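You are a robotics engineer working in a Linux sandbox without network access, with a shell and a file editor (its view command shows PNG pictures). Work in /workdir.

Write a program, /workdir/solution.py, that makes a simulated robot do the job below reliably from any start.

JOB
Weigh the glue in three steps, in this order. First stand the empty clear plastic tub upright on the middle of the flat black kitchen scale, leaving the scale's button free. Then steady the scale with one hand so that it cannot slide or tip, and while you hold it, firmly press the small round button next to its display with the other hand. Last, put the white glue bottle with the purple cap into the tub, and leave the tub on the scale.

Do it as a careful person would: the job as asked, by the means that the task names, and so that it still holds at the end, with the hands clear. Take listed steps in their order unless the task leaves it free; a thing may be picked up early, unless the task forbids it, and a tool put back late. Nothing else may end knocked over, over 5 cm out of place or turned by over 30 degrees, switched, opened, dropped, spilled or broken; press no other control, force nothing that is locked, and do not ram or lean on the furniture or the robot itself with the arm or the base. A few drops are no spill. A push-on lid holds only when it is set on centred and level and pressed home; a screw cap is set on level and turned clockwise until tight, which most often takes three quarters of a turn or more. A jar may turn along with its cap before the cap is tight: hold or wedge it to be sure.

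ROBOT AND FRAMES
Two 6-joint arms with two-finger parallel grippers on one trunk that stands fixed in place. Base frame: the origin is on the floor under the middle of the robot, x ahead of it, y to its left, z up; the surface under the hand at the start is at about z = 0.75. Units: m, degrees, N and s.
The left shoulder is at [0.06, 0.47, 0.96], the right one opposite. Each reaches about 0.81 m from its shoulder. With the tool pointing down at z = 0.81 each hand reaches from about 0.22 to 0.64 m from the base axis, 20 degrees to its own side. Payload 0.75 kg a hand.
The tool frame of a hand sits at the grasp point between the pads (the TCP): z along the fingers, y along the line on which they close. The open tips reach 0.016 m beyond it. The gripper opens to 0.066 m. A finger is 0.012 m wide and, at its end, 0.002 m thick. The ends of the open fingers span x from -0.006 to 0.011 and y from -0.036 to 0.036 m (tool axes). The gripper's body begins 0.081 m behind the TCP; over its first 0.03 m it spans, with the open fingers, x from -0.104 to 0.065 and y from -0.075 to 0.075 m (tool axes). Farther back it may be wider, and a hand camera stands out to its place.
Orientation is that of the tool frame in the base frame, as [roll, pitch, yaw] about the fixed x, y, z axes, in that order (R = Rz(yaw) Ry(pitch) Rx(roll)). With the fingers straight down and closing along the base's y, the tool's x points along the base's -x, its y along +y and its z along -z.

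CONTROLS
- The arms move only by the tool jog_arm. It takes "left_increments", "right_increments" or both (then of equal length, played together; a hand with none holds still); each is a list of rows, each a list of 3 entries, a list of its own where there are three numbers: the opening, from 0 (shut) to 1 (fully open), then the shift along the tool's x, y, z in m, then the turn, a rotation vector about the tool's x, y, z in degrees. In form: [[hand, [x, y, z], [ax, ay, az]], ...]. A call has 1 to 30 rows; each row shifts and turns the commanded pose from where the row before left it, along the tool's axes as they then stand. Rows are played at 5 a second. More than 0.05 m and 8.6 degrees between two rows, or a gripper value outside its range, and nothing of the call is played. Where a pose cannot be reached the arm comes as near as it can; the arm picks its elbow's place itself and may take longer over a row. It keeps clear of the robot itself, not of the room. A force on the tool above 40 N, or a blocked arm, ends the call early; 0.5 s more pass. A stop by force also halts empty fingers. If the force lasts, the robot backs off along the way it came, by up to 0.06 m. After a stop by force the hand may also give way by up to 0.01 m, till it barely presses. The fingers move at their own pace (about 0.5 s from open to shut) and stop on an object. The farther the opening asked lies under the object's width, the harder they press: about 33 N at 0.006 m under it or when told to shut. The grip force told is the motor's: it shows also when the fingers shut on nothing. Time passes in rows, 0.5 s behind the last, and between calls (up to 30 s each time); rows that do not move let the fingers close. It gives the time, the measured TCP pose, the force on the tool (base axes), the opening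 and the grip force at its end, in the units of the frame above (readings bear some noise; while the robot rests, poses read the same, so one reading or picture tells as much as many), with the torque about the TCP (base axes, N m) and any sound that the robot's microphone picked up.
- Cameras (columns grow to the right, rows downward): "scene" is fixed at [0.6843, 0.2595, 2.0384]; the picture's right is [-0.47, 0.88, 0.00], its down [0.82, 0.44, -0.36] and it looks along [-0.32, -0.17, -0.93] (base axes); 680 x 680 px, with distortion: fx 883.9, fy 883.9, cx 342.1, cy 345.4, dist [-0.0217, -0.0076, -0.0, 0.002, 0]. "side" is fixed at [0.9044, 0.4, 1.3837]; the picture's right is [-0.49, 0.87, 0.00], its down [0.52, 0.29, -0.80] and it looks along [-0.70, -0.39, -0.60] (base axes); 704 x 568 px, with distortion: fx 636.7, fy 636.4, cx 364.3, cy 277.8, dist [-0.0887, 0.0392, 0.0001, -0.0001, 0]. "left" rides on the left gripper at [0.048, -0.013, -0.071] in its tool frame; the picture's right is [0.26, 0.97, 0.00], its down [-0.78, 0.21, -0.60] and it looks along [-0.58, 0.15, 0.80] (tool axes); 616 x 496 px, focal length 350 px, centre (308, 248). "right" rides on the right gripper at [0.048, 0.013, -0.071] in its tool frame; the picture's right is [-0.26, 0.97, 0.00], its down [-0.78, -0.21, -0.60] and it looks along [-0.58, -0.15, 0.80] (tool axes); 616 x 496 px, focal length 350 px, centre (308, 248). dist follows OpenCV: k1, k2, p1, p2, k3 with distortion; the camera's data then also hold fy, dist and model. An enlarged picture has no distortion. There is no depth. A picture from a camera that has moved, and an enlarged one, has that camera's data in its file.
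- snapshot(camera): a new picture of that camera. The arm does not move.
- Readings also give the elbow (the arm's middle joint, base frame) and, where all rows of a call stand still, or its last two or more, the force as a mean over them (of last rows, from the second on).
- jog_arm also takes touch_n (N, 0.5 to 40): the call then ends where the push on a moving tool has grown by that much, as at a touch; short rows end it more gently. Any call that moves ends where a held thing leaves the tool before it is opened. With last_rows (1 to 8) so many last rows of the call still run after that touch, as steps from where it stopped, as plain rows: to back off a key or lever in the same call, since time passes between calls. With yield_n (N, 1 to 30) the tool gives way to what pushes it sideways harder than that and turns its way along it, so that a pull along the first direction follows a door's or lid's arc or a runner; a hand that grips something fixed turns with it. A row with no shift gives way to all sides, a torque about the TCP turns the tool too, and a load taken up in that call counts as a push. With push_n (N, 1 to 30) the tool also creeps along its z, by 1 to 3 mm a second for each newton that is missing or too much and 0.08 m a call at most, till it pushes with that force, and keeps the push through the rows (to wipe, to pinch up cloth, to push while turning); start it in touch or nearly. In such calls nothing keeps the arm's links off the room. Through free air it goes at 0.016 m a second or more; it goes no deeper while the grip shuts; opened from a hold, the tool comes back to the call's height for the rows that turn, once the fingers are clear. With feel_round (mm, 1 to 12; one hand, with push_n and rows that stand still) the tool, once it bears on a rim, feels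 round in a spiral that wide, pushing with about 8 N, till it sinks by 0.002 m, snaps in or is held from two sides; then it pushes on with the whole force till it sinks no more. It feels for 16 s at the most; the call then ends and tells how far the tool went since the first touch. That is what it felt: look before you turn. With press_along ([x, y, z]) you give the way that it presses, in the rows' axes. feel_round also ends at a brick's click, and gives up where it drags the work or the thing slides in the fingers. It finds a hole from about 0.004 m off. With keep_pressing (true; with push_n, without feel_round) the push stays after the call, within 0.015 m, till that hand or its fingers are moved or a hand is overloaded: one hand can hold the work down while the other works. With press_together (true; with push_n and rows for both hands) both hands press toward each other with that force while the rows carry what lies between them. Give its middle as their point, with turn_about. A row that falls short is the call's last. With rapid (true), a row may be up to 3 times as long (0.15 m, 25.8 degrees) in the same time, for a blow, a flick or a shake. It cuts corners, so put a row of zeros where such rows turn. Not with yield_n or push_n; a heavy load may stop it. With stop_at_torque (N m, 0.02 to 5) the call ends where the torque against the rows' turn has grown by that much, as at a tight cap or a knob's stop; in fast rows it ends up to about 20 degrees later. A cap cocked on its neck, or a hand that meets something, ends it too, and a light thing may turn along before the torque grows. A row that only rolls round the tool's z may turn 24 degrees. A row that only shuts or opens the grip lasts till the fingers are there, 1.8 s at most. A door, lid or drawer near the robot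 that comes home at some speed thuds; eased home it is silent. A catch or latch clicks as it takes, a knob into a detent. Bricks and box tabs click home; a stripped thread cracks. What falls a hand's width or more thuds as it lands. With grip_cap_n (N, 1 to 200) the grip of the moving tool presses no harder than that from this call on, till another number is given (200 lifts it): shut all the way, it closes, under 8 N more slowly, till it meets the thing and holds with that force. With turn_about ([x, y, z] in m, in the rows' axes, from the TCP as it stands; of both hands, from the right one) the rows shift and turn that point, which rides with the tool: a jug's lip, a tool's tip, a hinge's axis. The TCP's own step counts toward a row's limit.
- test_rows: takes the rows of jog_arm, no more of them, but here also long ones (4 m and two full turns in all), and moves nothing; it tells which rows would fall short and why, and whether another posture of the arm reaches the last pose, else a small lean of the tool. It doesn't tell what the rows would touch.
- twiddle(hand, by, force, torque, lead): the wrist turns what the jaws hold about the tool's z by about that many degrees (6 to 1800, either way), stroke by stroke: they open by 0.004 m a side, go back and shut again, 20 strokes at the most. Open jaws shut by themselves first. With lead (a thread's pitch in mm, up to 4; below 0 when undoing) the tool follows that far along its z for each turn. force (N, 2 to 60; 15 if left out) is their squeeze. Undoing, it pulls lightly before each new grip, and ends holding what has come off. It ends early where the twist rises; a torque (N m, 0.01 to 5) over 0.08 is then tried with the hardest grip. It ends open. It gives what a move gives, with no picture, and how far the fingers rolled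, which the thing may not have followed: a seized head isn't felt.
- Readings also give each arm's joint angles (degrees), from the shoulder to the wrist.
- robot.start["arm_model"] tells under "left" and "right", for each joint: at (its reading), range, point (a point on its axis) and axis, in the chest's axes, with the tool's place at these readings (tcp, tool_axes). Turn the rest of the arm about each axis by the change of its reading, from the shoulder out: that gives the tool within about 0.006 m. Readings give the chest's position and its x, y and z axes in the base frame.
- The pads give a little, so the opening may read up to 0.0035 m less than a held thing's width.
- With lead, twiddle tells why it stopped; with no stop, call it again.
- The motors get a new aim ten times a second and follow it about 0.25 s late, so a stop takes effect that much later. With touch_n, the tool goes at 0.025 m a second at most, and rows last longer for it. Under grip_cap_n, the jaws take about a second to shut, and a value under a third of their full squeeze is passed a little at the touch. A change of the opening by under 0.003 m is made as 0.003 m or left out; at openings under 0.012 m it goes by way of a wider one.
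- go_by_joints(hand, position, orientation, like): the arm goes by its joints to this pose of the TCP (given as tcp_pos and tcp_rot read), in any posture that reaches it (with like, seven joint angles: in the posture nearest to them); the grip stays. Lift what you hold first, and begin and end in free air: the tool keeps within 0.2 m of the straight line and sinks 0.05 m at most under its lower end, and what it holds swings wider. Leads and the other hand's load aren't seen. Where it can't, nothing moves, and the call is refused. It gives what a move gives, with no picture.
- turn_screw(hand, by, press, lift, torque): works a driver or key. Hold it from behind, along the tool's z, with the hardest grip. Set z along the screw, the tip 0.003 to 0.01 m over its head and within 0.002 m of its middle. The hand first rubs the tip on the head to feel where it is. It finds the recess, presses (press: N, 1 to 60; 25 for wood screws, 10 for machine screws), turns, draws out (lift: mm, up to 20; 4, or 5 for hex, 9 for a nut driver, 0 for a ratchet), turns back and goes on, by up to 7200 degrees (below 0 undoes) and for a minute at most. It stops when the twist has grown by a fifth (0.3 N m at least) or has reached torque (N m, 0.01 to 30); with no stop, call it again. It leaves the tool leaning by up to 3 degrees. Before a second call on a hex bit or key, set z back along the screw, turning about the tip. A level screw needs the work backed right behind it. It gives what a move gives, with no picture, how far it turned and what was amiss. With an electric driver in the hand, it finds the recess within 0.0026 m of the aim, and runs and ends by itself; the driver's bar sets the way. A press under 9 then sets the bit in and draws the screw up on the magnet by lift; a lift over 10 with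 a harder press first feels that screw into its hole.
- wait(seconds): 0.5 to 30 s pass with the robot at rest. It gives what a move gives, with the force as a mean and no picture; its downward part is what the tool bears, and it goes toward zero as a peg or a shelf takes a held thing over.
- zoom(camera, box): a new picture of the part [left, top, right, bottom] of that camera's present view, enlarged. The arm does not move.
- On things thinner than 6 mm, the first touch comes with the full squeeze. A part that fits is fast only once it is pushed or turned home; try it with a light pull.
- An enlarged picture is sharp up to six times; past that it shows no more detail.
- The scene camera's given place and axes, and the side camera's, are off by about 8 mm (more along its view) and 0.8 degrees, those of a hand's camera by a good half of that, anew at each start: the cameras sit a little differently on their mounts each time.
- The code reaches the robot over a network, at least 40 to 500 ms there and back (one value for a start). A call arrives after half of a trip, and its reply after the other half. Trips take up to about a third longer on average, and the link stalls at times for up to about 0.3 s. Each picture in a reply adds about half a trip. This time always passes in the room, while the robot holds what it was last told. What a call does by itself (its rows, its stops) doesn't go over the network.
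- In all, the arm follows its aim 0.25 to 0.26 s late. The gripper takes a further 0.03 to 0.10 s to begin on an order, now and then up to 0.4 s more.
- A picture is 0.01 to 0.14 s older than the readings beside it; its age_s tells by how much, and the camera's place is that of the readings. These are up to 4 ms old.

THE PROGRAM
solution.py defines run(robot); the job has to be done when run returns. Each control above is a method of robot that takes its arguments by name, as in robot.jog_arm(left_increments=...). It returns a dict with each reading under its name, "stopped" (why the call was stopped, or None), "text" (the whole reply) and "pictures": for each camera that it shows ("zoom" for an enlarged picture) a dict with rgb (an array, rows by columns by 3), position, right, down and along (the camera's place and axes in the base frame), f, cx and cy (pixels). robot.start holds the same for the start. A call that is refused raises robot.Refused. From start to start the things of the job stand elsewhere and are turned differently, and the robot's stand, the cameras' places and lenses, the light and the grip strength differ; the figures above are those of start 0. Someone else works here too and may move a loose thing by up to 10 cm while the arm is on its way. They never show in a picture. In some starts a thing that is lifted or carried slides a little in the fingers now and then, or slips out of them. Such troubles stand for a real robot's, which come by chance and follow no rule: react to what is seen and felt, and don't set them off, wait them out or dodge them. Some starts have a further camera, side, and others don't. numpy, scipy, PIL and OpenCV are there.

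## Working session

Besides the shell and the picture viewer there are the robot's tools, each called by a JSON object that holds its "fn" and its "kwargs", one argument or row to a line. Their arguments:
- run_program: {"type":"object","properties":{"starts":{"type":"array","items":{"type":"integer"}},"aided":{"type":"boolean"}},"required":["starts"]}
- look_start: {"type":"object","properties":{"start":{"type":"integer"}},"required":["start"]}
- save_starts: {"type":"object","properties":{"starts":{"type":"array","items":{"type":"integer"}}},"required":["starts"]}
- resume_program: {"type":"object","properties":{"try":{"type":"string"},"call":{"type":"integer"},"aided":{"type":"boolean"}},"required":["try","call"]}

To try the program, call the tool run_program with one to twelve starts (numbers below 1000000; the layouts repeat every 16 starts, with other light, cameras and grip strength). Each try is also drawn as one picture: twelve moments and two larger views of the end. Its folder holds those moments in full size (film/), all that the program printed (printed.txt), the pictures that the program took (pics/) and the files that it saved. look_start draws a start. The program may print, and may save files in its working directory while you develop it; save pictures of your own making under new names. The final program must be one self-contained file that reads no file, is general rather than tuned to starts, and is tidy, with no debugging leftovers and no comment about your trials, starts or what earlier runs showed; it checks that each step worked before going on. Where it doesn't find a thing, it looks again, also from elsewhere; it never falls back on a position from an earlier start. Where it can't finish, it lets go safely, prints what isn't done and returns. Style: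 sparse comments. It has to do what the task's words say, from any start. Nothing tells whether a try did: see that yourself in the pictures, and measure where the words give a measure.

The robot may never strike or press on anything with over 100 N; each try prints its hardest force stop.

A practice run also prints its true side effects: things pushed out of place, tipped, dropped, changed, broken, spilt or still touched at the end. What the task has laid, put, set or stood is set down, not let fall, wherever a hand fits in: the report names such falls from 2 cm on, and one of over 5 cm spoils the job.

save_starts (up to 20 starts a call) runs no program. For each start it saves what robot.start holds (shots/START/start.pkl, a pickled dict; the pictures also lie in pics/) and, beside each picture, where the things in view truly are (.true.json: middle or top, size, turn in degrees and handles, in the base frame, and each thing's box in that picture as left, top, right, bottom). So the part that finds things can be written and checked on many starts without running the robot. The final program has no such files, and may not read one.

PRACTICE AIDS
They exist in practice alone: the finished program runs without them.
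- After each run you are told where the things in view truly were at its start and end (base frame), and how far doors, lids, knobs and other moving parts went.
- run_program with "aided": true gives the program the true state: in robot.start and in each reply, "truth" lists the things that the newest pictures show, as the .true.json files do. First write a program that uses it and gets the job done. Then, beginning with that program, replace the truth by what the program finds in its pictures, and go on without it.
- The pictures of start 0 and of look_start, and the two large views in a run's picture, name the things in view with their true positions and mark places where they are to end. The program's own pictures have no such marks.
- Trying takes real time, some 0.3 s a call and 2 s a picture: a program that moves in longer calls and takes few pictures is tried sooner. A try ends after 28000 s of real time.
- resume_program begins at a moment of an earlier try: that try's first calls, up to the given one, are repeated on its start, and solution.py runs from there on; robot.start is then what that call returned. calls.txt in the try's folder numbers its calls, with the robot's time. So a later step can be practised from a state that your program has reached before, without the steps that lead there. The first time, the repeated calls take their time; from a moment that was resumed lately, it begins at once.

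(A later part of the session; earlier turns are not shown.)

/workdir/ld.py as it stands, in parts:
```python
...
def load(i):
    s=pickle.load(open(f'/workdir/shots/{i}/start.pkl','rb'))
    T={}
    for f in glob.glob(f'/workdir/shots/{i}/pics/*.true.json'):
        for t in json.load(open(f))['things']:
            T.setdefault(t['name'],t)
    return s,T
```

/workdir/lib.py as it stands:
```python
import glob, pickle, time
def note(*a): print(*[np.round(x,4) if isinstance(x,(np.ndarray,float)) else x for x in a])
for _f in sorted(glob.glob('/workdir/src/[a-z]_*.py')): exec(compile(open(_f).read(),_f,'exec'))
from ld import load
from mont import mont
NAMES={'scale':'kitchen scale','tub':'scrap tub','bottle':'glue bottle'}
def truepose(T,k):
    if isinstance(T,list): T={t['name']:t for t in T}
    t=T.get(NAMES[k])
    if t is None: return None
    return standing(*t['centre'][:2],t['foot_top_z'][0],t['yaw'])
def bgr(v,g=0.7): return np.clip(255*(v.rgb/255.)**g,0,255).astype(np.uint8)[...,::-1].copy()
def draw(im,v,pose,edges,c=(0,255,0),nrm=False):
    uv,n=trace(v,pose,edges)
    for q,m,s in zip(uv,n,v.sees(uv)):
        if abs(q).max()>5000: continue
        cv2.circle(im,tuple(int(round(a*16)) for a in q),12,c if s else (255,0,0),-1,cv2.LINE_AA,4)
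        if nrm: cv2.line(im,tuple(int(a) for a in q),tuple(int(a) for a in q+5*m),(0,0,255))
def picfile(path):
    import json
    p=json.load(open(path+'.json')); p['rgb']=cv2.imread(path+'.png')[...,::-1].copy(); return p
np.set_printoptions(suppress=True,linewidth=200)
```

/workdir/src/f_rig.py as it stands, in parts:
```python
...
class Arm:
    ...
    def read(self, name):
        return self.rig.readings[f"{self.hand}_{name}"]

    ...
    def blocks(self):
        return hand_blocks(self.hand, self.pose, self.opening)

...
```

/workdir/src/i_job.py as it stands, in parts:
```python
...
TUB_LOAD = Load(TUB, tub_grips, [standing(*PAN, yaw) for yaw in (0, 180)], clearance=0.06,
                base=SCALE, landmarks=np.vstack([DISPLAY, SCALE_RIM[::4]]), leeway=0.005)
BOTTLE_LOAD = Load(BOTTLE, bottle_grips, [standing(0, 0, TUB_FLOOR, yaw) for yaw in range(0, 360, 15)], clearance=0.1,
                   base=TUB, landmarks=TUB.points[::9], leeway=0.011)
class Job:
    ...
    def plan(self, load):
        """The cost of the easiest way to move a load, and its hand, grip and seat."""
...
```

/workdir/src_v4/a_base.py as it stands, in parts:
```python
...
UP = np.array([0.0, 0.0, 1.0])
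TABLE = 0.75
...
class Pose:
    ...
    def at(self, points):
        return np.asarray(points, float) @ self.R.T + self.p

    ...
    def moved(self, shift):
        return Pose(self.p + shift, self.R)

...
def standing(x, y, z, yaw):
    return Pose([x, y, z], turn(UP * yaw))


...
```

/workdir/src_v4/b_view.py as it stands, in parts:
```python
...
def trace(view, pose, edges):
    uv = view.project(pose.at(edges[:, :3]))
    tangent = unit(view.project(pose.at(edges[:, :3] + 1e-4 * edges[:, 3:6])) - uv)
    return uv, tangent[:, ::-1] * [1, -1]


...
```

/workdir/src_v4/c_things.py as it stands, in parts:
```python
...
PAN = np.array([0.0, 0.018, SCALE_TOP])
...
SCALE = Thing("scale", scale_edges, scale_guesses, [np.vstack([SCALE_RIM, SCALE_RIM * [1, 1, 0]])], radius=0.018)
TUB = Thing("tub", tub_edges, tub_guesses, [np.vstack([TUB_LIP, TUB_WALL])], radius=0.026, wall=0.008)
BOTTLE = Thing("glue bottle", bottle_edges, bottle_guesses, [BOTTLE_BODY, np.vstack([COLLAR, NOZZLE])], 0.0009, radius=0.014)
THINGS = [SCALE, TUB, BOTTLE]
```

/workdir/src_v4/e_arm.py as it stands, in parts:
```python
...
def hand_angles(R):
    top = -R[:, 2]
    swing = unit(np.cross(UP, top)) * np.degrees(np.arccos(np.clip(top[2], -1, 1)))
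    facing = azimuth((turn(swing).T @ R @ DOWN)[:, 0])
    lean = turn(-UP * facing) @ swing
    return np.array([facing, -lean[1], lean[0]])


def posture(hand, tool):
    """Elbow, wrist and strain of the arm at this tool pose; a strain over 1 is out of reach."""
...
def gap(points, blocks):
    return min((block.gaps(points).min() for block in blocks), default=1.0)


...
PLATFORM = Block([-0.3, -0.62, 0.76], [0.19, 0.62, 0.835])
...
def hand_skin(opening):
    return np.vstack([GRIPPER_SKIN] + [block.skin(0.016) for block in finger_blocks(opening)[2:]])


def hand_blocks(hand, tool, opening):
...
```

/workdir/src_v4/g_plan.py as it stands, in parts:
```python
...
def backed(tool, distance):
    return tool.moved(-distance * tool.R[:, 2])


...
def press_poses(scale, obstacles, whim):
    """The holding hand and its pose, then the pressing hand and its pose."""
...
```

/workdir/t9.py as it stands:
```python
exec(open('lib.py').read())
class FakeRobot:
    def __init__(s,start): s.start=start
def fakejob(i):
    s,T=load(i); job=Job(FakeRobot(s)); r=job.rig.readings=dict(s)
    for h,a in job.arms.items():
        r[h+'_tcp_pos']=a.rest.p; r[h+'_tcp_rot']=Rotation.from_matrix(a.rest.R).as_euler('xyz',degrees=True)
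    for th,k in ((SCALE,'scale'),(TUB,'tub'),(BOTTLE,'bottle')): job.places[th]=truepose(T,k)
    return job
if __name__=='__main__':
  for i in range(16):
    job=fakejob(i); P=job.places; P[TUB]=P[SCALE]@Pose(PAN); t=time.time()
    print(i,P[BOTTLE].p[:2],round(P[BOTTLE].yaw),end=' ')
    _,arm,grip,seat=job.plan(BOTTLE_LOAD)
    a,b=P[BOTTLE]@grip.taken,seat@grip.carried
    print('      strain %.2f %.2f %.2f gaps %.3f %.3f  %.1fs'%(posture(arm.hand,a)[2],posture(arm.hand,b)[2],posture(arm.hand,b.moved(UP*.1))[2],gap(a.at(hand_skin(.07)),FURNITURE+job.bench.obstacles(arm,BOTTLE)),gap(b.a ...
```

{"fn": "run_program", "kwargs": {
  "starts": [38,43,44,45,46,47,48,49,50,51],
  "aided": true
}}

```text
start 38: the program ran to its end; ended at 171 s after 120 calls; force stops 0; side effects: none; picture: runs/026_start38/film.png
truly, at the start (base frame, m): scrap tub middle [0.378, 0.343, 0.785], turned 110.0 degrees; kitchen scale pan top [0.412, 0.016, 0.768], turned -89.0 degrees; kitchen scale middle [0.394, 0.016, 0.759], turned -89.0 degrees; kitchen scale tare button middle [0.309, -0.041, 0.769], slid to -0.0 (shut 0.0, open 0.002); glue bottle middle [0.468, -0.146, 0.837], turned 28.0 degrees; foam offcut middle [0.629, 0.301, 0.819], turned 96.0 degrees; foam flower middle [0.759, -0.096, 0.791], turned 90.0 degrees; foam flower middle [0.756, -0.017, 0.791], turned 90.0 degrees; foam tulip middle [0.771, -0.045, 0.807], turned 90.0 degrees; foam flower middle [0.761, -0.174, 0.791], turned 90.0 degrees; foam offcut middle [0.628, 0.183, 0.789], turned 2.0 degrees; foam offcut middle [0.654, 0.278, 0.81], turned 144.0 degrees; foam offcut middle [0.672, 0.178, 0.823], turned 94.0 degrees; foam offcut middle [0.642, 0.367, 0.786], turned 65.0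 degrees
truly, at the end (base frame, m): scrap tub middle [0.417, 0.016, 0.803], turned 91.0 degrees; kitchen scale pan top [0.412, 0.016, 0.768], turned -89.0 degrees; kitchen scale middle [0.394, 0.016, 0.759], turned -89.0 degrees; kitchen scale tare button middle [0.31, -0.041, 0.769], slid to -0.0 (shut 0.0, open 0.002); glue bottle middle [0.416, 0.022, 0.859], turned 14.0 degrees; pot of red poster paint middle [0.3, 0.76, 0.771], turned 90.0 degrees; pencil middle [0.45, -0.79, 0.754], turned 96.0 degrees; pen pot middle [0.32, -0.91, 0.799], turned 90.0 degrees
truly, parts that move: kitchen scale tare button slides from 0 (shut) to 2 (open) mm: -0 at the start, -0 to 2 on the way, -0 at the end; wooden box lid turns from 0 (shut) to 100 (open) degrees: -0 at the start, -0 to -0 on the way, -0 at the end
Done.

start 43: the program ran to its end; ended at 177 s after 121 calls; force stops 0; side effects: none; picture: runs/026_start43/film.png
truly, at the start (base frame, m): scrap tub middle [0.362, 0.358, 0.785], turned -122.0 degrees; kitchen scale pan top [0.37, 0.071, 0.768], turned -101.0 degrees; kitchen scale middle [0.352, 0.074, 0.759], turned -101.0 degrees; kitchen scale tare button middle [0.257, 0.036, 0.769], slid to -0.0 (shut 0.0, open 0.002); glue bottle middle [0.387, -0.247, 0.837], turned 165.0 degrees; foam offcut middle [0.629, 0.251, 0.819], turned 96.0 degrees; foam offcut middle [0.654, 0.229, 0.81], turned 144.0 degrees; foam offcut middle [0.642, 0.317, 0.786], turned 65.0 degrees; foam offcut middle [0.628, 0.133, 0.789], turned 3.0 degrees; foam offcut middle [0.672, 0.129, 0.823], turned 94.0 degrees; foam flower middle [0.756, -0.067, 0.791], turned 90.0 degrees; foam flower middle [0.759, -0.145, 0.791], turned 90.0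 degrees; foam bar middle [0.681, 0.328, 0.795], turned 29.0 degrees; foam tulip middle [0.771, -0.095, 0.807], turned 90.0 degrees; foam scrap middle [0.689, 0.307, 0.793], turned 102.0 degrees; foam offcut middle [0.728, 0.257, 0.828], turned 121.0 degrees
truly, at the end (base frame, m): scrap tub middle [0.371, 0.065, 0.803], turned 79.0 degrees; kitchen scale pan top [0.37, 0.07, 0.768], turned -101.0 degrees; kitchen scale middle [0.352, 0.074, 0.759], turned -101.0 degrees; kitchen scale tare button middle [0.257, 0.036, 0.769], slid to -0.0 (shut 0.0, open 0.002); glue bottle middle [0.37, 0.068, 0.859], turned -175.0 degrees; pot of red poster paint middle [0.3, 0.71, 0.771], turned 90.0 degrees; pot of green poster paint middle [0.3, 0.8, 0.771], turned 90.0 degrees; unpainted foam flower head middle [0.469, 0.711, 0.759], turned 104.0 degrees; flat paint brush middle [0.375, 0.79, 0.755], turned 92.0 degrees; pencil middle [0.45, -0.84, 0.754], turned 96.0 degrees; wooden box lid middle [0.65, -0.526, 0.819], turned to -0.0 degrees (shut 0.0, open 100.0); foam stem middle [0.546, 0.791, 0.755], turned 90.0 degrees
truly, parts that move: kitchen scale tare button slides from 0 (shut) to 2 (open) mm: -0 at the start, -0 to 2 on the way, -0 at the end; wooden box lid turns from 0 (shut) to 100 (open) degrees: -0 at the start, -0 to -0 on the way, -0 at the end
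Done.

start 44: the program ran to its end; ended at 176 s after 122 calls; force stops 0; side effects: none; picture: runs/026_start44/film.png
truly, at the start (base frame, m): scrap tub middle [0.376, 0.281, 0.785], turned -79.0 degrees; kitchen scale pan top [0.358, 0.013, 0.768], turned -113.0 degrees; kitchen scale middle [0.341, 0.02, 0.759], turned -113.0 degrees; kitchen scale tare button middle [0.24, 0.003, 0.769], slid to -0.0 (shut 0.0, open 0.002); glue bottle middle [0.467, -0.214, 0.837], turned -143.0 degrees; foam offcut middle [0.629, 0.251, 0.819], turned 96.0 degrees; foam offcut middle [0.628, 0.133, 0.789], turned 3.0 degrees; foam offcut middle [0.654, 0.229, 0.81], turned 144.0 degrees; foam offcut middle [0.672, 0.129, 0.823], turned 94.0 degrees; foam offcut middle [0.642, 0.317, 0.786], turned 65.0 degrees; foam offcut middle [0.681, 0.122, 0.806], turned 67.0 degrees; foam bar middle [0.681, 0.328, 0.795], turned 29.0 degrees; foam scrap middle [0.689, 0.307, 0.793], turned 102.0 degrees; foam offcut middle [0.728, 0.257, 0.828], turned 121.0 degrees; foam offcut middle [0.73, 0.238, 0.806], turned 101.0 degrees; foam offcut middle [0.742, 0.248, 0.79], turned 55.0 degrees
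truly, at the end (base frame, m): scrap tub middle [0.358, 0.011, 0.803], turned -114.0 degrees; kitchen scale pan top [0.358, 0.013, 0.768], turned -113.0 degrees; kitchen scale middle [0.341, 0.02, 0.759], turned -113.0 degrees; kitchen scale tare button middle [0.24, 0.003, 0.769], slid to -0.0 (shut 0.0, open 0.002); glue bottle middle [0.357, 0.022, 0.859], turned 144.0 degrees; pot of red poster paint middle [0.3, 0.71, 0.771], turned 90.0 degrees; pot of green poster paint middle [0.3, 0.8, 0.771], turned 90.0 degrees; unpainted foam flower head middle [0.469, 0.711, 0.759], turned 104.0 degrees; flat paint brush middle [0.375, 0.79, 0.755], turned 92.0 degrees; unpainted foam flower head middle [0.469, 0.81, 0.759], turned 74.0 degrees; tumbler middle [0.31, 0.91, 0.796], turned 90.0 degrees; pencil middle [0.45, -0.84, 0.754], turned 96.0 degrees; foam stem middle [0.546, 0.791, 0.755], turned 90.0 degrees; wooden box lid middle [0.65, -0.526, 0.819], turned to -0.0 degrees (shut 0.0, open 100.0)
truly, parts that move: kitchen scale tare button slides from 0 (shut) to 2 (open) mm: -0 at the start, -0 to 2 on the way, -0 at the end; wooden box lid turns from 0 (shut) to 100 (open) degrees: -0 at the start, -0 to -0 on the way, -0 at the end
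Done.

start 45: the program ran to its end; ended at 198 s after 138 calls; force stops 0; side effects: none; picture: runs/026_start45/film.png
truly, at the start (base frame, m): scrap tub middle [0.35, 0.314, 0.785], turned -64.0 degrees; kitchen scale pan top [0.342, 0.036, 0.768], turned -97.0 degrees; kitchen scale middle [0.324, 0.038, 0.759], turned -97.0 degrees; kitchen scale tare button middle [0.232, -0.007, 0.769], slid to -0.0 (shut 0.0, open 0.002); glue bottle middle [0.407, -0.141, 0.837], turned -157.0 degrees; foam flower middle [0.759, -0.095, 0.791], turned 90.0 degrees; foam flower middle [0.756, -0.017, 0.791], turned 90.0 degrees; foam tulip middle [0.771, -0.045, 0.807], turned 90.0 degrees; foam offcut middle [0.629, 0.301, 0.819], turned 96.0 degrees; foam flower middle [0.761, -0.173, 0.791], turned 90.0 degrees; foam offcut middle [0.628, 0.183, 0.789], turned 3.0 degrees; foam offcut middle [0.672, 0.179, 0.823], turned 94.0 degrees; foam flower middle [0.785, 0.034, 0.791], turned 90.0 degrees; foam offcut middle [0.681, 0.172, 0.806], turned 67.0 degrees; foam offcut middle [0.654, 0.279, 0.81], turned 144.0 degrees
truly, at the end (base frame, m): scrap tub middle [0.343, 0.033, 0.803], turned -97.0 degrees; kitchen scale pan top [0.342, 0.036, 0.768], turned -97.0 degrees; kitchen scale middle [0.324, 0.038, 0.759], turned -97.0 degrees; kitchen scale tare button middle [0.233, -0.007, 0.769], slid to -0.0 (shut 0.0, open 0.002); glue bottle middle [0.346, 0.035, 0.859], turned -172.0 degrees; pencil middle [0.45, -0.79, 0.754], turned 96.0 degrees; pen pot middle [0.32, -0.91, 0.799], turned 90.0 degrees; wooden box lid middle [0.65, -0.476, 0.819], turned to -0.0 degrees (shut 0.0, open 100.0)
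truly, parts that move: kitchen scale tare button slides from 0 (shut) to 2 (open) mm: -0 at the start, -0 to 2 on the way, -0 at the end; wooden box lid turns from 0 (shut) to 100 (open) degrees: -0 at the start, -0 to -0 on the way, -0 at the end
Looking again, as the tub is not where it was.
Done.

start 46: the program ran to its end; ended at 210 s after 146 calls; force stops 0; side effects: none; picture: runs/026_start46/film.png
truly, at the start (base frame, m): scrap tub middle [0.374, 0.397, 0.785], turned 100.0 degrees; kitchen scale pan top [0.379, 0.064, 0.768], turned -96.0 degrees; kitchen scale middle [0.361, 0.066, 0.759], turned -96.0 degrees; kitchen scale tare button middle [0.27, 0.021, 0.769], slid to -0.0 (shut 0.0, open 0.002); glue bottle middle [0.404, -0.09, 0.837], turned 19.0 degrees; foam offcut middle [0.629, 0.301, 0.819], turned 96.0 degrees; foam offcut middle [0.654, 0.279, 0.81], turned 144.0 degrees; foam flower middle [0.759, -0.095, 0.791], turned 90.0 degrees; foam flower middle [0.756, -0.017, 0.791], turned 90.0 degrees; foam offcut middle [0.628, 0.183, 0.789], turned 3.0 degrees; foam offcut middle [0.642, 0.367, 0.786], turned 65.0 degrees; foam tulip middle [0.771, -0.045, 0.807], turned 90.0 degrees; foam offcut middle [0.672, 0.179, 0.823], turned 94.0 degrees; foam bar middle [0.681, 0.378, 0.795], turned 29.0 degrees; foam flower middle [0.761, -0.173, 0.791], turned 90.0 degrees; foam offcut middle [0.681, 0.172, 0.806], turned 67.0 degrees
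truly, at the end (base frame, m): scrap tub middle [0.38, 0.066, 0.803], turned -97.0 degrees; kitchen scale pan top [0.379, 0.064, 0.768], turned -96.0 degrees; kitchen scale middle [0.361, 0.066, 0.759], turned -96.0 degrees; kitchen scale tare button middle [0.27, 0.02, 0.769], slid to -0.0 (shut 0.0, open 0.002); glue bottle middle [0.38, 0.068, 0.859], turned 20.0 degrees; pot of red poster paint middle [0.3, 0.76, 0.771], turned 90.0 degrees; unpainted foam flower head middle [0.469, 0.761, 0.759], turned 104.0 degrees; pot of green poster paint middle [0.3, 0.85, 0.771], turned 90.0 degrees; pencil middle [0.45, -0.79, 0.754], turned 96.0 degrees; flat paint brush middle [0.375, 0.84, 0.755], turned 92.0 degrees; pen pot middle [0.32, -0.91, 0.799], turned 90.0 degrees; unpainted foam flower head middle [0.469, 0.86, 0.759], turned 74.0 degrees
truly, parts that move: kitchen scale tare button slides from 0 (shut) to 2 (open) mm: -0 at the start, -0 to 2 on the way, -0 at the end; wooden box lid turns from 0 (shut) to 100 (open) degrees: -0 at the start, -0 to -0 on the way, -0 at the end
Done.

start 47: the program ran to its end; ended at 267 s after 178 calls; force stops 0; side effects: none; picture: runs/026_start47/film.png
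truly, at the start (base frame, m): scrap tub middle [0.38, 0.292, 0.785], turned -176.0 degrees; kitchen scale pan top [0.449, 0.035, 0.77], turned -109.0 degrees; kitchen scale middle [0.432, 0.041, 0.761], turned -109.0 degrees; kitchen scale tare button middle [0.333, 0.017, 0.771], slid to -0.0 (shut 0.0, open 0.002); glue bottle middle [0.288, -0.348, 0.837], turned 41.0 degrees; foam offcut middle [0.629, 0.201, 0.819], turned 96.0 degrees; foam offcut middle [0.654, 0.178, 0.81], turned 144.0 degrees; foam offcut middle [0.642, 0.267, 0.786], turned 65.0 degrees; foam offcut middle [0.628, 0.083, 0.789], turned 2.0 degrees; foam offcut middle [0.672, 0.078, 0.823], turned 94.0 degrees; foam bar middle [0.681, 0.278, 0.795], turned 29.0 degrees; foam scrap middle [0.69, 0.257, 0.793], turned 102.0 degrees; foam offcut middle [0.728, 0.207, 0.828], turned 121.0 degrees; foam offcut middle [0.681, 0.072, 0.806], turned 67.0 degrees
truly, at the end (base frame, m): scrap tub middle [0.451, 0.035, 0.805], turned 70.0 degrees; kitchen scale pan top [0.449, 0.035, 0.77], turned -109.0 degrees; kitchen scale middle [0.432, 0.041, 0.761], turned -109.0 degrees; kitchen scale tare button middle [0.333, 0.018, 0.771], slid to -0.0 (shut 0.0, open 0.002); glue bottle middle [0.452, 0.038, 0.861], turned 23.0 degrees; wooden box lid middle [0.65, -0.576, 0.819], turned to -0.0 degrees (shut 0.0, open 100.0)
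truly, parts that move: kitchen scale tare button slides from 0 (shut) to 2 (open) mm: -0 at the start, -0 to 2 on the way, -0 at the end; wooden box lid turns from 0 (shut) to 100 (open) degrees: -0 at the start, -0 to -0 on the way, -0 at the end
Looking again, as the tub is not where it was.
Looking again, as the right arm was stopped in row 5 (right hand): the held thing left the tool; the commanded pose is now the measured one.
Done.

start 48: the program ran to its end; ended at 216 s after 115 calls; force stops 0; side effects: none; picture: runs/026_start48/film.png
truly, at the start (base frame, m): scrap tub middle [0.39, 0.328, 0.785], turned -180.0 degrees; kitchen scale pan top [0.389, -0.01, 0.768], turned -46.0 degrees; kitchen scale middle [0.376, -0.022, 0.759], turned -46.0 degrees; kitchen scale tare button middle [0.352, -0.121, 0.769], slid to -0.0 (shut 0.0, open 0.002); glue bottle middle [0.367, -0.275, 0.837], turned 103.0 degrees; foam offcut middle [0.629, 0.251, 0.819], turned 96.0 degrees
truly, at the end (base frame, m): scrap tub middle [0.392, -0.01, 0.803], turned -47.0 degrees; kitchen scale pan top [0.389, -0.01, 0.768], turned -46.0 degrees; kitchen scale middle [0.376, -0.022, 0.759], turned -46.0 degrees; kitchen scale tare button middle [0.352, -0.121, 0.769], slid to -0.0 (shut 0.0, open 0.002); glue bottle middle [0.396, -0.01, 0.859], turned 43.0 degrees; pot of red poster paint middle [0.3, 0.71, 0.771], turned 90.0 degrees; unpainted foam flower head middle [0.47, 0.711, 0.759], turned 104.0 degrees; flat paint brush middle [0.375, 0.79, 0.755], turned 92.0 degrees; pencil middle [0.45, -0.84, 0.754], turned 96.0 degrees; wooden box lid middle [0.65, -0.526, 0.819], turned to -0.0 degrees (shut 0.0, open 100.0)
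truly, parts that move: kitchen scale tare button slides from 0 (shut) to 2 (open) mm: -0 at the start, -0 to 2 on the way, -0 at the end; wooden box lid turns from 0 (shut) to 100 (open) degrees: -0 at the start, -0 to -0 on the way, -0 at the end
Done.

start 49: the program ran to its end; ended at 172 s after 118 calls; force stops 0; side effects: none; picture: runs/026_start49/film.png
truly, at the start (base frame, m): scrap tub middle [0.397, 0.257, 0.785], turned -43.0 degrees; kitchen scale pan top [0.45, -0.021, 0.768], turned -64.0 degrees; kitchen scale middle [0.434, -0.029, 0.759], turned -64.0 degrees; kitchen scale tare button middle [0.381, -0.116, 0.769], slid to -0.0 (shut 0.0, open 0.002); glue bottle middle [0.404, -0.382, 0.837], turned -91.0 degrees; foam offcut middle [0.679, 0.201, 0.819], turned 96.0 degrees; foam flower middle [0.809, -0.196, 0.791], turned 90.0 degrees; foam offcut middle [0.678, 0.083, 0.789], turned 2.0 degrees; foam flower middle [0.806, -0.117, 0.791], turned 90.0 degrees
truly, at the end (base frame, m): scrap tub middle [0.453, -0.022, 0.803], turned -64.0 degrees; kitchen scale pan top [0.45, -0.021, 0.768], turned -63.0 degrees; kitchen scale middle [0.434, -0.029, 0.759], turned -63.0 degrees; kitchen scale tare button middle [0.382, -0.117, 0.769], slid to -0.0 (shut 0.0, open 0.002); glue bottle middle [0.454, -0.022, 0.859], turned -149.0 degrees; pot of red poster paint middle [0.35, 0.66, 0.771], turned 90.0 degrees; pot of green poster paint middle [0.35, 0.75, 0.771], turned 90.0 degrees; flat paint brush middle [0.425, 0.74, 0.755], turned 92.0 degrees; unpainted foam flower head middle [0.52, 0.661, 0.759], turned 104.0 degrees; tumbler middle [0.36, 0.86, 0.796], turned 90.0 degrees; unpainted foam flower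 head middle [0.519, 0.76, 0.759], turned 74.0 degrees
truly, parts that move: kitchen scale tare button slides from 0 (shut) to 2 (open) mm: -0 at the start, -0 to 2 on the way, -0 at the end; wooden box lid turns from 0 (shut) to 100 (open) degrees: -0 at the start, -0 to -0 on the way, -0 at the end
Done.

start 50: the program ran to its end; ended at 169 s after 117 calls; force stops 0; side effects: none; picture: runs/026_start50/film.png
truly, at the start (base frame, m): scrap tub middle [0.347, 0.333, 0.785], turned 33.0 degrees; kitchen scale pan top [0.371, 0.01, 0.768], turned -72.0 degrees; kitchen scale middle [0.354, 0.004, 0.759], turned -72.0 degrees; kitchen scale tare button middle [0.29, -0.075, 0.769], slid to -0.0 (shut 0.0, open 0.002); glue bottle middle [0.498, -0.24, 0.837], turned -115.0 degrees; foam offcut middle [0.629, 0.251, 0.819], turned 96.0 degrees; foam offcut middle [0.628, 0.133, 0.789], turned 3.0 degrees; foam offcut middle [0.654, 0.229, 0.81], turned 144.0 degrees; foam offcut middle [0.672, 0.129, 0.823], turned 94.0 degrees; foam offcut middle [0.642, 0.317, 0.786], turned 65.0 degrees; foam offcut middle [0.681, 0.122, 0.806], turned 67.0 degrees; foam flower middle [0.759, -0.145, 0.791], turned 90.0 degrees; foam flower middle [0.756, -0.067, 0.791], turned 90.0 degrees; foam bar middle [0.681, 0.328, 0.795], turned 29.0 degrees; foam tulip middle [0.771, -0.095, 0.807], turned 90.0 degrees; foam scrap middle [0.689, 0.307, 0.793], turned 102.0 degrees
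truly, at the end (base frame, m): scrap tub middle [0.373, 0.011, 0.803], turned -71.0 degrees; kitchen scale pan top [0.371, 0.01, 0.768], turned -72.0 degrees; kitchen scale middle [0.354, 0.004, 0.759], turned -72.0 degrees; kitchen scale tare button middle [0.29, -0.075, 0.769], slid to -0.0 (shut 0.0, open 0.002); glue bottle middle [0.372, 0.02, 0.859], turned -162.0 degrees; pot of red poster paint middle [0.3, 0.71, 0.771], turned 90.0 degrees; pot of green poster paint middle [0.3, 0.8, 0.771], turned 90.0 degrees; unpainted foam flower head middle [0.469, 0.711, 0.759], turned 104.0 degrees; flat paint brush middle [0.375, 0.79, 0.755], turned 92.0 degrees; unpainted foam flower head middle [0.469, 0.81, 0.759], turned 74.0 degrees; tumbler middle [0.31, 0.91, 0.796], turned 90.0 degrees; pencil middle [0.45, -0.84, 0.754], turned 96.0 degrees; wooden box lid middle [0.65, -0.526, 0.819], turned to -0.0 degrees (shut 0.0, open 100.0); foam stem middle [0.546, 0.791, 0.755], turned 90.0 degrees
truly, parts that move: kitchen scale tare button slides from 0 (shut) to 2 (open) mm: -0 at the start, -0 to 2 on the way, -0 at the end; wooden box lid turns from 0 (shut) to 100 (open) degrees: -0 at the start, -0 to -0 on the way, -0 at the end
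Done.

start 51: the program ran to its end; ended at 195 s after 126 calls; force stops 0; side effects: none; picture: runs/026_start51/film.png
truly, at the start (base frame, m): scrap tub middle [0.432, 0.276, 0.785], turned 50.0 degrees; kitchen scale pan top [0.416, -0.01, 0.768], turned -114.0 degrees; kitchen scale middle [0.4, -0.003, 0.759], turned -114.0 degrees; kitchen scale tare button middle [0.299, -0.019, 0.769], slid to -0.0 (shut 0.0, open 0.002); glue bottle middle [0.443, -0.348, 0.837], turned -144.0 degrees; foam offcut middle [0.679, 0.251, 0.819], turned 96.0 degrees; foam offcut middle [0.678, 0.133, 0.789], turned 3.0 degrees; foam offcut middle [0.704, 0.229, 0.81], turned 144.0 degrees
truly, at the end (base frame, m): scrap tub middle [0.42, -0.014, 0.803], turned 66.0 degrees; kitchen scale pan top [0.417, -0.01, 0.768], turned -114.0 degrees; kitchen scale middle [0.4, -0.003, 0.759], turned -114.0 degrees; kitchen scale tare button middle [0.299, -0.019, 0.769], slid to -0.0 (shut 0.0, open 0.002); glue bottle middle [0.425, -0.016, 0.859], turned 160.0 degrees; pencil middle [0.5, -0.84, 0.754], turned 96.0 degrees
truly, parts that move: kitchen scale tare button slides from 0 (shut) to 2 (open) mm: -0 at the start, -0 to 2 on the way, -0 at the end; wooden box lid turns from 0 (shut) to 100 (open) degrees: -0 at the start, -0 to -0 on the way, -0 at the end
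Done.
```

```bash
cd /workdir; cat > t24.py <<'E'
exec(open('t9.py').read().split("if __name__")[0])
import sys
LAST=[]
def note(*a): LAST.append(a)
L=np.array([[*truepose(load(i)[1],k).p[:2],truepose(load(i)[1],k).yaw] for k in ('scale','tub','bottle') for i in range(16)]).reshape(3,16,3)
if sys.argv[1]=='0':
    for a in L: print(a.min(0).round(2),a.max(0).round(2))
rng=np.random.default_rng(int(sys.argv[1])); job=fakejob(0); P=job.places; n=0; res=[]
while n<int(sys.argv[2]):
    sx,sy=rng.uniform(.31,.49),rng.uniform(-.09,.09)
    P[SCALE]=standing(sx,sy,TABLE,rng.uniform(-135,-42))
    P[TUB]=standing(rng.uniform(.29,.48),sy+rng.uniform(.19,.36),TABLE,rng.uniform(0,180))
    P[BOTTLE]=standing(rng.uniform(.25,.54),sy-rng.uniform(.15,.39),TABLE,rng.uniform(0,180))
    if gap(P[TUB].at(TUB.points),SCALE.blocks(P[SCALE].moved(.05*UP))+SCALE.blocks(P[SCALE]))<.015 or gap(P[BOTTLE].at(BOTTLE.points),SCALE.blocks(P[SCALE]))<.02 or P[TUB].at(TUB.points)[:,0].min()<.205: continue
    n+=1; desc=' '.join('%.2f %.2f %.0f |'%(*P[t].p[:2],P[t].yaw) for t in THINGS); c=[]
    try: c.append(job.plan(TUB_LOAD)[0])
    except Trouble: c.append(99)
    P[TUB]=P[SCALE]@Pose(PAN)
    try: press_poses(P[SCALE],[b for t in (TUB,BOTTLE) for b in t.blocks(P[t])],0); c.append(LAST[-1][1])
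    except Trouble: c.append(99)
    try: c.append(job.plan(BOTTLE_LOAD)[0])
    except Trouble: c.append(99)
    res.append(c)
    if c[0]>12 or c[1]>15 or c[2]>45: print(desc,np.round(c,1),flush=True)
print(np.percentile(res,[50,90,100],axis=0).round(1))
E
(timeout 550 python t24.py 0 70 > /tmp/a0.txt &) ; timeout 550 python t24.py 1 70 > /tmp/a1.txt; sleep 10; cat /tmp/a0.txt /tmp/a1.txt
```

```text
[   0.32   -0.05 -114.  ] [  0.48   0.07 -46.  ]
[   0.31    0.2  -180.  ] [  0.43   0.4  164.  ]
[   0.26   -0.38 -157.  ] [  0.53  -0.09 169.  ]
0.40 0.07 -48 | 0.36 0.36 58 | 0.42 -0.16 70 | [ 0.3 16.7  2.5]
0.32 0.06 -129 | 0.36 0.32 174 | 0.41 -0.15 44 | [ 0.  24.4 13. ]
0.32 -0.00 -66 | 0.32 0.26 11 | 0.46 -0.17 71 | [ 0.4 26.1  0.7]
0.33 0.01 -117 | 0.44 0.29 178 | 0.30 -0.37 144 | [ 0.  15.3  6.5]
0.31 -0.06 -53 | 0.44 0.22 40 | 0.41 -0.21 128 | [ 0.8 48.1  3.2]
0.34 0.01 -85 | 0.42 0.33 20 | 0.43 -0.24 111 | [ 0.2 15.2  1.6]
0.31 -0.00 -118 | 0.47 0.34 173 | 0.43 -0.28 150 | [ 0.2 37.6  2.4]
0.31 -0.04 -98 | 0.47 0.16 141 | 0.39 -0.22 66 | [ 0.5 21.3  1.5]
0.32 0.03 -115 | 0.40 0.36 60 | 0.32 -0.29 86 | [ 0.1 28.6  5.5]
0.34 -0.07 -66 | 0.45 0.27 92 | 0.29 -0.28 82 | [ 0.9 33.1  2.7]
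[[ 0.9  4.2  5.3]
 [ 2.9 17.2 13.7]
 [ 8.9 48.1 38.8]]
0.31 0.05 -85 | 0.35 0.37 55 | 0.38 -0.14 73 | [ 0.1 20.5  1.9]
0.32 -0.06 -72 | 0.40 0.16 171 | 0.29 -0.33 26 | [ 0.9 22.2 20.1]
0.42 -0.02 -72 | 0.33 0.23 98 | 0.37 -0.20 174 | [ 1.2 19.3  0.9]
0.33 -0.05 -43 | 0.43 0.29 9 | 0.45 -0.31 75 | [ 0.9 33.7  4.6]
0.31 -0.06 -106 | 0.39 0.19 159 | 0.31 -0.35 140 | [ 0.7 23.3  3.6]
0.33 -0.01 -85 | 0.37 0.28 90 | 0.37 -0.33 59 | [ 0.8 16.3  1.6]
0.33 0.07 -65 | 0.32 0.40 54 | 0.43 -0.16 39 | [ 0.  18.7  8.6]
0.40 0.05 -42 | 0.38 0.29 104 | 0.36 -0.13 94 | [ 0.3 22.8  1.9]
[[ 0.8  4.4  5.1]
 [ 2.9 16.5 16.1]
 [ 7.9 33.7 26.2]]
```

```bash
cd /workdir; cat > t25.py <<'E'
exec(open('t9.py').read().split("if __name__")[0])
import sys
LAST=[]
def note(*a): LAST.append(a)
def show(name,S,B):
    T=S@Pose(PAN); tb,bb=TUB.blocks(T),BOTTLE.blocks(B)
    try: h,hp,p,pp=press_poses(S,tb+bb,0)
    except Trouble: print(name,'none'); return
    o=name+' cost %.1f'%LAST[-1][1]
    for hand,t in ((h,hp),(p,pp)):
        sk=np.vstack([x.at(hand_skin(0)) for x in (t,backed(t,.06))])
        o+=' | %s st%.2f plat%.0f tub%.0f bot%.0f'%(hand_angles(t.R).round().astype(int).tolist(),posture(hand,t)[2],gap(sk,[PLATFORM])*1e3,gap(sk,tb)*1e3,gap(sk,bb)*1e3)
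    print(o,'| hh%.0f'%(1e3*gap(pp.at(hand_skin(0)),hand_blocks(h,hp,0))))
if __name__=='__main__':
  for l in open('/tmp/a0.txt').readlines()+open('/tmp/a1.txt').readlines():
    if '|' not in l: continue
    a=[[float(x) for x in p.split()] for p in l.split('|')[:3]]
    show('%s %s'%(a[0],a[2][:2]),standing(*a[0][:2],TABLE,a[0][2]),standing(*a[2][:2],TABLE,a[2][2]))
  for i in range(16):
    P=fakejob(i).places; show(str(i),P[SCALE],P[BOTTLE])
E
python t25.py | sed 's/, / /g'
```

```text
[0.4 0.07 -48.0] [0.42 -0.16] cost 12.7 | [20 20 -10] st0.31 plat10 tub16 bot168 | [60 10 20] st0.33 plat135 tub7 bot9 | hh34
[0.32 0.06 -129.0] [0.41 -0.15] cost 26.3 | [100 -30 20] st0.01 plat54 tub17 bot279 | [180 0 -10] st0.37 plat-2 tub-2 bot180 | hh53
[0.32 -0.0 -66.0] [0.46 -0.17] cost 26.5 | [180 10 10] st0.51 plat2 tub-1 bot215 | [40 20 30] st0.59 plat20 tub17 bot69 | hh47
[0.33 0.01 -117.0] [0.3 -0.37] cost 13.5 | [-40 20 -30] st0.49 plat39 tub20 bot434 | [160 10 0] st0.13 plat4 tub5 bot255 | hh32
[0.31 -0.06 -53.0] [0.41 -0.21] cost 50.0 | [-140 30 -10] st0.59 plat-2 tub-3 bot115 | [60 30 20] st0.49 plat28 tub19 bot21 | hh32
[0.34 0.01 -85.0] [0.43 -0.24] cost 15.4 | [180 0 10] st0.46 plat29 tub8 bot257 | [0 0 20] st0.54 plat9 tub7 bot94 | hh26
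[0.31 -0.0 -118.0] [0.43 -0.28] cost 40.1 | [100 -30 20] st0.10 plat30 tub10 bot350 | [180 10 0] st0.37 plat-3 tub-4 bot227 | hh30
[0.31 -0.04 -98.0] [0.39 -0.22] cost 24.3 | [180 0 20] st0.61 plat11 tub11 bot220 | [180 10 -10] st0.61 plat3 tub5 bot102 | hh24
[0.32 0.03 -115.0] [0.32 -0.29] cost 24.6 | [-40 20 -30] st0.50 plat26 tub19 bot365 | [-20 -10 0] st0.22 plat1 tub-1 bot198 | hh32
[0.34 -0.07 -66.0] [0.29 -0.28] cost 31.0 | [180 0 10] st0.31 plat16 tub7 bot144 | [40 0 20] st0.00 plat55 tub2 bot9 | hh15
[0.31 0.05 -85.0] [0.38 -0.14] cost 28.1 | [0 0 -10] st0.38 plat6 tub7 bot197 | [180 0 -20] st0.52 plat6 tub9 bot82 | hh26
[0.32 -0.06 -72.0] [0.29 -0.33] cost 20.8 | [180 10 10] st0.45 plat5 tub2 bot222 | [20 0 30] st0.32 plat21 tub8 bot16 | hh35
[0.42 -0.02 -72.0] [0.37 -0.2] cost 19.9 | [0 0 -30] st0.57 plat67 tub3 bot175 | [-140 -20 20] st0.49 plat15 tub28 bot15 | hh26
[0.33 -0.05 -43.0] [0.45 -0.31] cost 28.8 | [40 -10 0] st0.59 plat-1 tub-2 bot224 | [-100 -30 -20] st0.00 plat71 tub19 bot15 | hh35
[0.31 -0.06 -106.0] [0.31 -0.35] cost 32.3 | [-20 0 -30] st0.33 plat12 tub7 bot318 | [0 0 10] st0.31 plat-1 tub2 bot141 | hh39
[0.33 -0.01 -85.0] [0.37 -0.33] cost 16.6 | [180 0 0] st0.31 plat19 tub13 bot286 | [40 20 30] st0.66 plat5 tub3 bot91 | hh35
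[0.33 0.07 -65.0] [0.43 -0.16] cost 12.1 | [180 0 10] st0.44 plat6 tub6 bot240 | [40 20 30] st0.60 plat31 tub17 bot39 | hh46
[0.4 0.05 -42.0] [0.36 -0.13] cost 22.9 | [20 20 0] st0.18 plat16 tub15 bot63 | [-100 -10 -30] st0.67 plat175 tub1 bot-0 | hh50
0 cost 10.0 | [-160 0 10] st0.19 plat24 tub7 bot168 | [60 10 30] st0.00 plat134 tub9 bot12 | hh38
1 cost 2.3 | [20 20 -10] st0.18 plat41 tub23 bot284 | [40 20 30] st0.10 plat136 tub18 bot64 | hh52
2 cost 6.0 | [-160 0 0] st0.05 plat23 tub13 bot262 | [-120 -30 -20] st0.61 plat25 tub13 bot113 | hh35
3 cost 2.5 | [-40 20 -30] st0.27 plat104 tub19 bot390 | [-20 10 10] st0.06 plat29 tub14 bot236 | hh51
4 cost 5.1 | [0 10 -10] st0.25 plat127 tub14 bot261 | [0 0 30] st0.17 plat139 tub9 bot61 | hh47
5 cost 7.0 | [-20 10 -30] st0.59 plat63 tub9 bot211 | [0 10 10] st0.20 plat52 tub15 bot16 | hh44
6 cost 7.6 | [-20 10 -30] st0.62 plat56 tub8 bot206 | [0 10 10] st0.14 plat47 tub15 bot61 | hh45
7 cost 3.3 | [-40 20 -30] st0.28 plat78 tub12 bot379 | [0 20 10] st0.10 plat17 tub19 bot189 | hh54
8 cost 2.2 | [-40 20 -30] st0.17 plat131 tub18 bot300 | [-20 10 10] st0.10 plat60 tub15 bot131 | hh52
9 cost 5.1 | [-40 20 -30] st0.54 plat46 tub17 bot236 | [160 0 0] st0.05 plat15 tub15 bot140 | hh32
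10 cost 4.5 | [-20 10 -30] st0.43 plat96 tub11 bot253 | [-20 20 10] st0.22 plat49 tub21 bot57 | hh43
11 cost 5.4 | [120 -30 20] st0.48 plat17 tub12 bot373 | [160 0 -10] st0.16 plat19 tub12 bot193 | hh56
12 cost 5.9 | [120 -30 20] st0.55 plat24 tub19 bot332 | [180 -10 0] st0.14 plat12 tub11 bot227 | hh38
13 cost 11.7 | [-20 0 -30] st0.37 plat13 tub5 bot221 | [180 0 -10] st0.35 plat12 tub11 bot116 | hh37
14 cost 7.3 | [-20 10 -30] st0.66 plat31 tub12 bot204 | [160 0 -20] st0.39 plat13 tub13 bot68 | hh62
15 cost 2.2 | [-40 20 -30] st0.13 plat128 tub16 bot441 | [160 -10 -10] st0.26 plat18 tub21 bot238 | hh53
```

```bash
cd /workdir; cat > summ.py <<'E'
import sys,glob,re,numpy as np
for run in sorted(sum([glob.glob('runs/'+a+'*') for a in sys.argv[1:]],[])):
    T=open(run+'/trace.txt').read()
    sees=re.findall(r'see (\w+) (scale|tub|glue bottle) .*?found (\S+) seen (\S+)',T)
    lo={}
    for cam,th,f,s in sees:
        k=('F' if cam in('scene','side') else 'H')+th[0]; lo.setdefault(k,[]).append(float(f))
    F=[np.linalg.norm(eval(x)) for x in re.findall(r' F(\[.*?\])',T)]
    print(run[5:].replace('start',''),' '.join('%s%.2f'%(k,min(v)) for k,v in sorted(lo.items())).replace('0.','.'),'jo',[round(float(x)) for x in re.findall(r'joint offsets (\S+)',T)],'seat',len(re.findall('over seat',T)),'h',[round(float(x)*1000) for x in re.findall(r'height (\S+)',T)],'Fmax %.0f'%max(F),'bear',[(np.array(eval(x))*1000).round().astype(int).tolist() for x in re.findall(r'bear \w+ (\[.*\])',T)][-1:],'T',T.count('TROUBLE'))
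E
python summ.py 025 026 | sed 's/, / /g'; cat slides.py | head -30
```

```text
025_35 Fg.86 Fs.78 Ft.89 Hg.73 Hs.88 Ht.83 jo [5] seat 5 h [0 7] Fmax 26 bear [[0 2 -2]] T 0
025_36 Fg.83 Fs.70 Ft.92 Hg.68 Hs.53 Ht.39 jo [4] seat 4 h [-1 -5] Fmax 31 bear [[-1 -1 -2]] T 2
025_37 Fg.88 Fs.74 Ft.88 Hg.77 Hs.28 Ht.71 jo [10] seat 4 h [0 0] Fmax 23 bear [[-1 -1 -2]] T 0
025_38 Fg.81 Fs.93 Ft.83 Hg.75 Hs.77 Ht.82 jo [8] seat 4 h [1 0] Fmax 26 bear [[1 2 4]] T 4
025_39 Fg.81 Fs.79 Ft.98 Hg.64 Hs.86 Ht.69 jo [13] seat 4 h [3 0] Fmax 29 bear [[-1 -1 -3]] T 0
025_40 Fg.79 Fs.91 Ft.91 Hg.74 Hs.90 Ht.74 jo [5] seat 4 h [2 3] Fmax 29 bear [[0 -2 -4]] T 0
025_41 Fg.80 Fs.78 Ft.93 Hg.80 Hs.86 Ht.80 jo [6] seat 4 h [3 3] Fmax 27 bear [[0 -1 -1]] T 1
025_42 Fg.76 Fs.59 Ft.78 Hg.80 Hs.47 Ht.62 jo [5] seat 4 h [-2 -1] Fmax 28 bear [[-1 -2 -1]] T 1
026_38 Fg.86 Fs.94 Ft.82 Hg.77 Hs.75 Ht.76 jo [4] seat 4 h [0 -2] Fmax 24 bear [[-2 -2 -3]] T 0
026_43 Fg.89 Fs.92 Ft.92 Hg.65 Hs.85 Ht.80 jo [4] seat 4 h [-1 4] Fmax 32 bear [[-1 -2 -2]] T 0
026_44 Fg.82 Fs.84 Ft.96 Hg.69 Hs.89 Ht.77 jo [6] seat 4 h [-2 -1] Fmax 27 bear [[-2 -2 -2]] T 0
026_45 Fg.84 Fs.78 Ft.91 Hg.75 Hs.34 Ht.49 jo [5] seat 4 h [-1 2] Fmax 29 bear [[-1 -1 -1]] T 1
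026_46 Fg.84 Fs.91 Ft.94 Hg.49 Hs.91 Ht.89 jo [6] seat 4 h [-2 0] Fmax 38 bear [[0 -3 -2]] T 0
026_47 Fg.76 Fs.76 Ft.89 Hg.73 Hs.38 Ht.44 jo [4] seat 4 h [-3 4] Fmax 29 bear [[0 1 -1]] T 2
026_48 Fg.77 Fs.73 Ft.75 Hg.69 Hs.89 Ht.79 jo [3] seat 4 h [0 4] Fmax 23 bear [[-1 -2 -3]] T 0
026_49 Fg.80 Fs.90 Ft.77 Hg.76 Hs.90 Ht.85 jo [5] seat 4 h [0 3] Fmax 27 bear [[-3 -1 -2]] T 0
026_50 Fg.85 Fs.85 Ft.96 Hg.68 Hs.91 Ht.88 jo [7] seat 4 h [1 -4] Fmax 24 bear [[0 1 -1]] T 0
026_51 Fg.92 Fs.85 Ft.37 Hg.70 Hs.88 Ht.78 jo [5] seat 4 h [1 2] Fmax 26 bear [[-3 -2 -2]] T 0
import pickle,numpy as np,sys,glob
from scipy.spatial.transform import Rotation as Ro
def stream(path):
    with open(path,'rb') as f:
        while True:
            try: yield pickle.load(f)
            except (EOFError,pickle.UnpicklingError): return
for run in sorted(sum([glob.glob('runs/'+a+'*') for a in sys.argv[1:]],[])):
    out=[]; held={}
    for n,(name,kw,r) in enumerate(stream(run+'/replies.pkl')):
        for h in ('left','right'):
            if r.get(h+'_tcp_pos') is None: continue
            o=r[h+'_opening']; p=np.array(r[h+'_tcp_pos']); R=Ro.from_euler('xyz',r[h+'_tcp_rot'],degrees=True).as_matrix()
            if (r[h+'_grip_force']>10 or h in held and kw.get(h+'_increments',[[0]])[0][0]==0) and o>0.001:
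                ts=[t for t in r.get('truth') or [] if t['name'] in('glue bottle','scrap tub') and np.linalg.norm(np.array(t['centre'])-p)<0.13]
                if h in held: ts=[t for t in ts if t['name']==held[h][0]]
                if not ts: continue
                t=min(ts,key=lambda t:np.linalg.norm(np.array(t['centre'])-p)) if h in held or o<0.015 else [t for t in ts if 'glue' in t['name']][0]
                rel=R.T@(np.array(t['centre'])-p)
                if h not in held: held[h]=(t['name'],rel); out.append(f"\n   #{n} {h[0]} {t['name'][-3:]} o{o*1000:.1f} F{r[h+'_grip_force']:.0f}:")
                else:
                    d=rel-held[h][1]; out.append(f"{np.linalg.norm(d)*1000:.0f}/{t['tilt']}" + (f"(o{o*1000:.0f} F{r[h+'_grip_force']:.0f})" if np.linalg.norm(d)>0.014 or r[h+'_grip_force']<25 else ''))
            elif h in held:
                del held[h]
                if r.get('stopped'): out.append('LOST')
    print(run[5:],' '.join(out))
```

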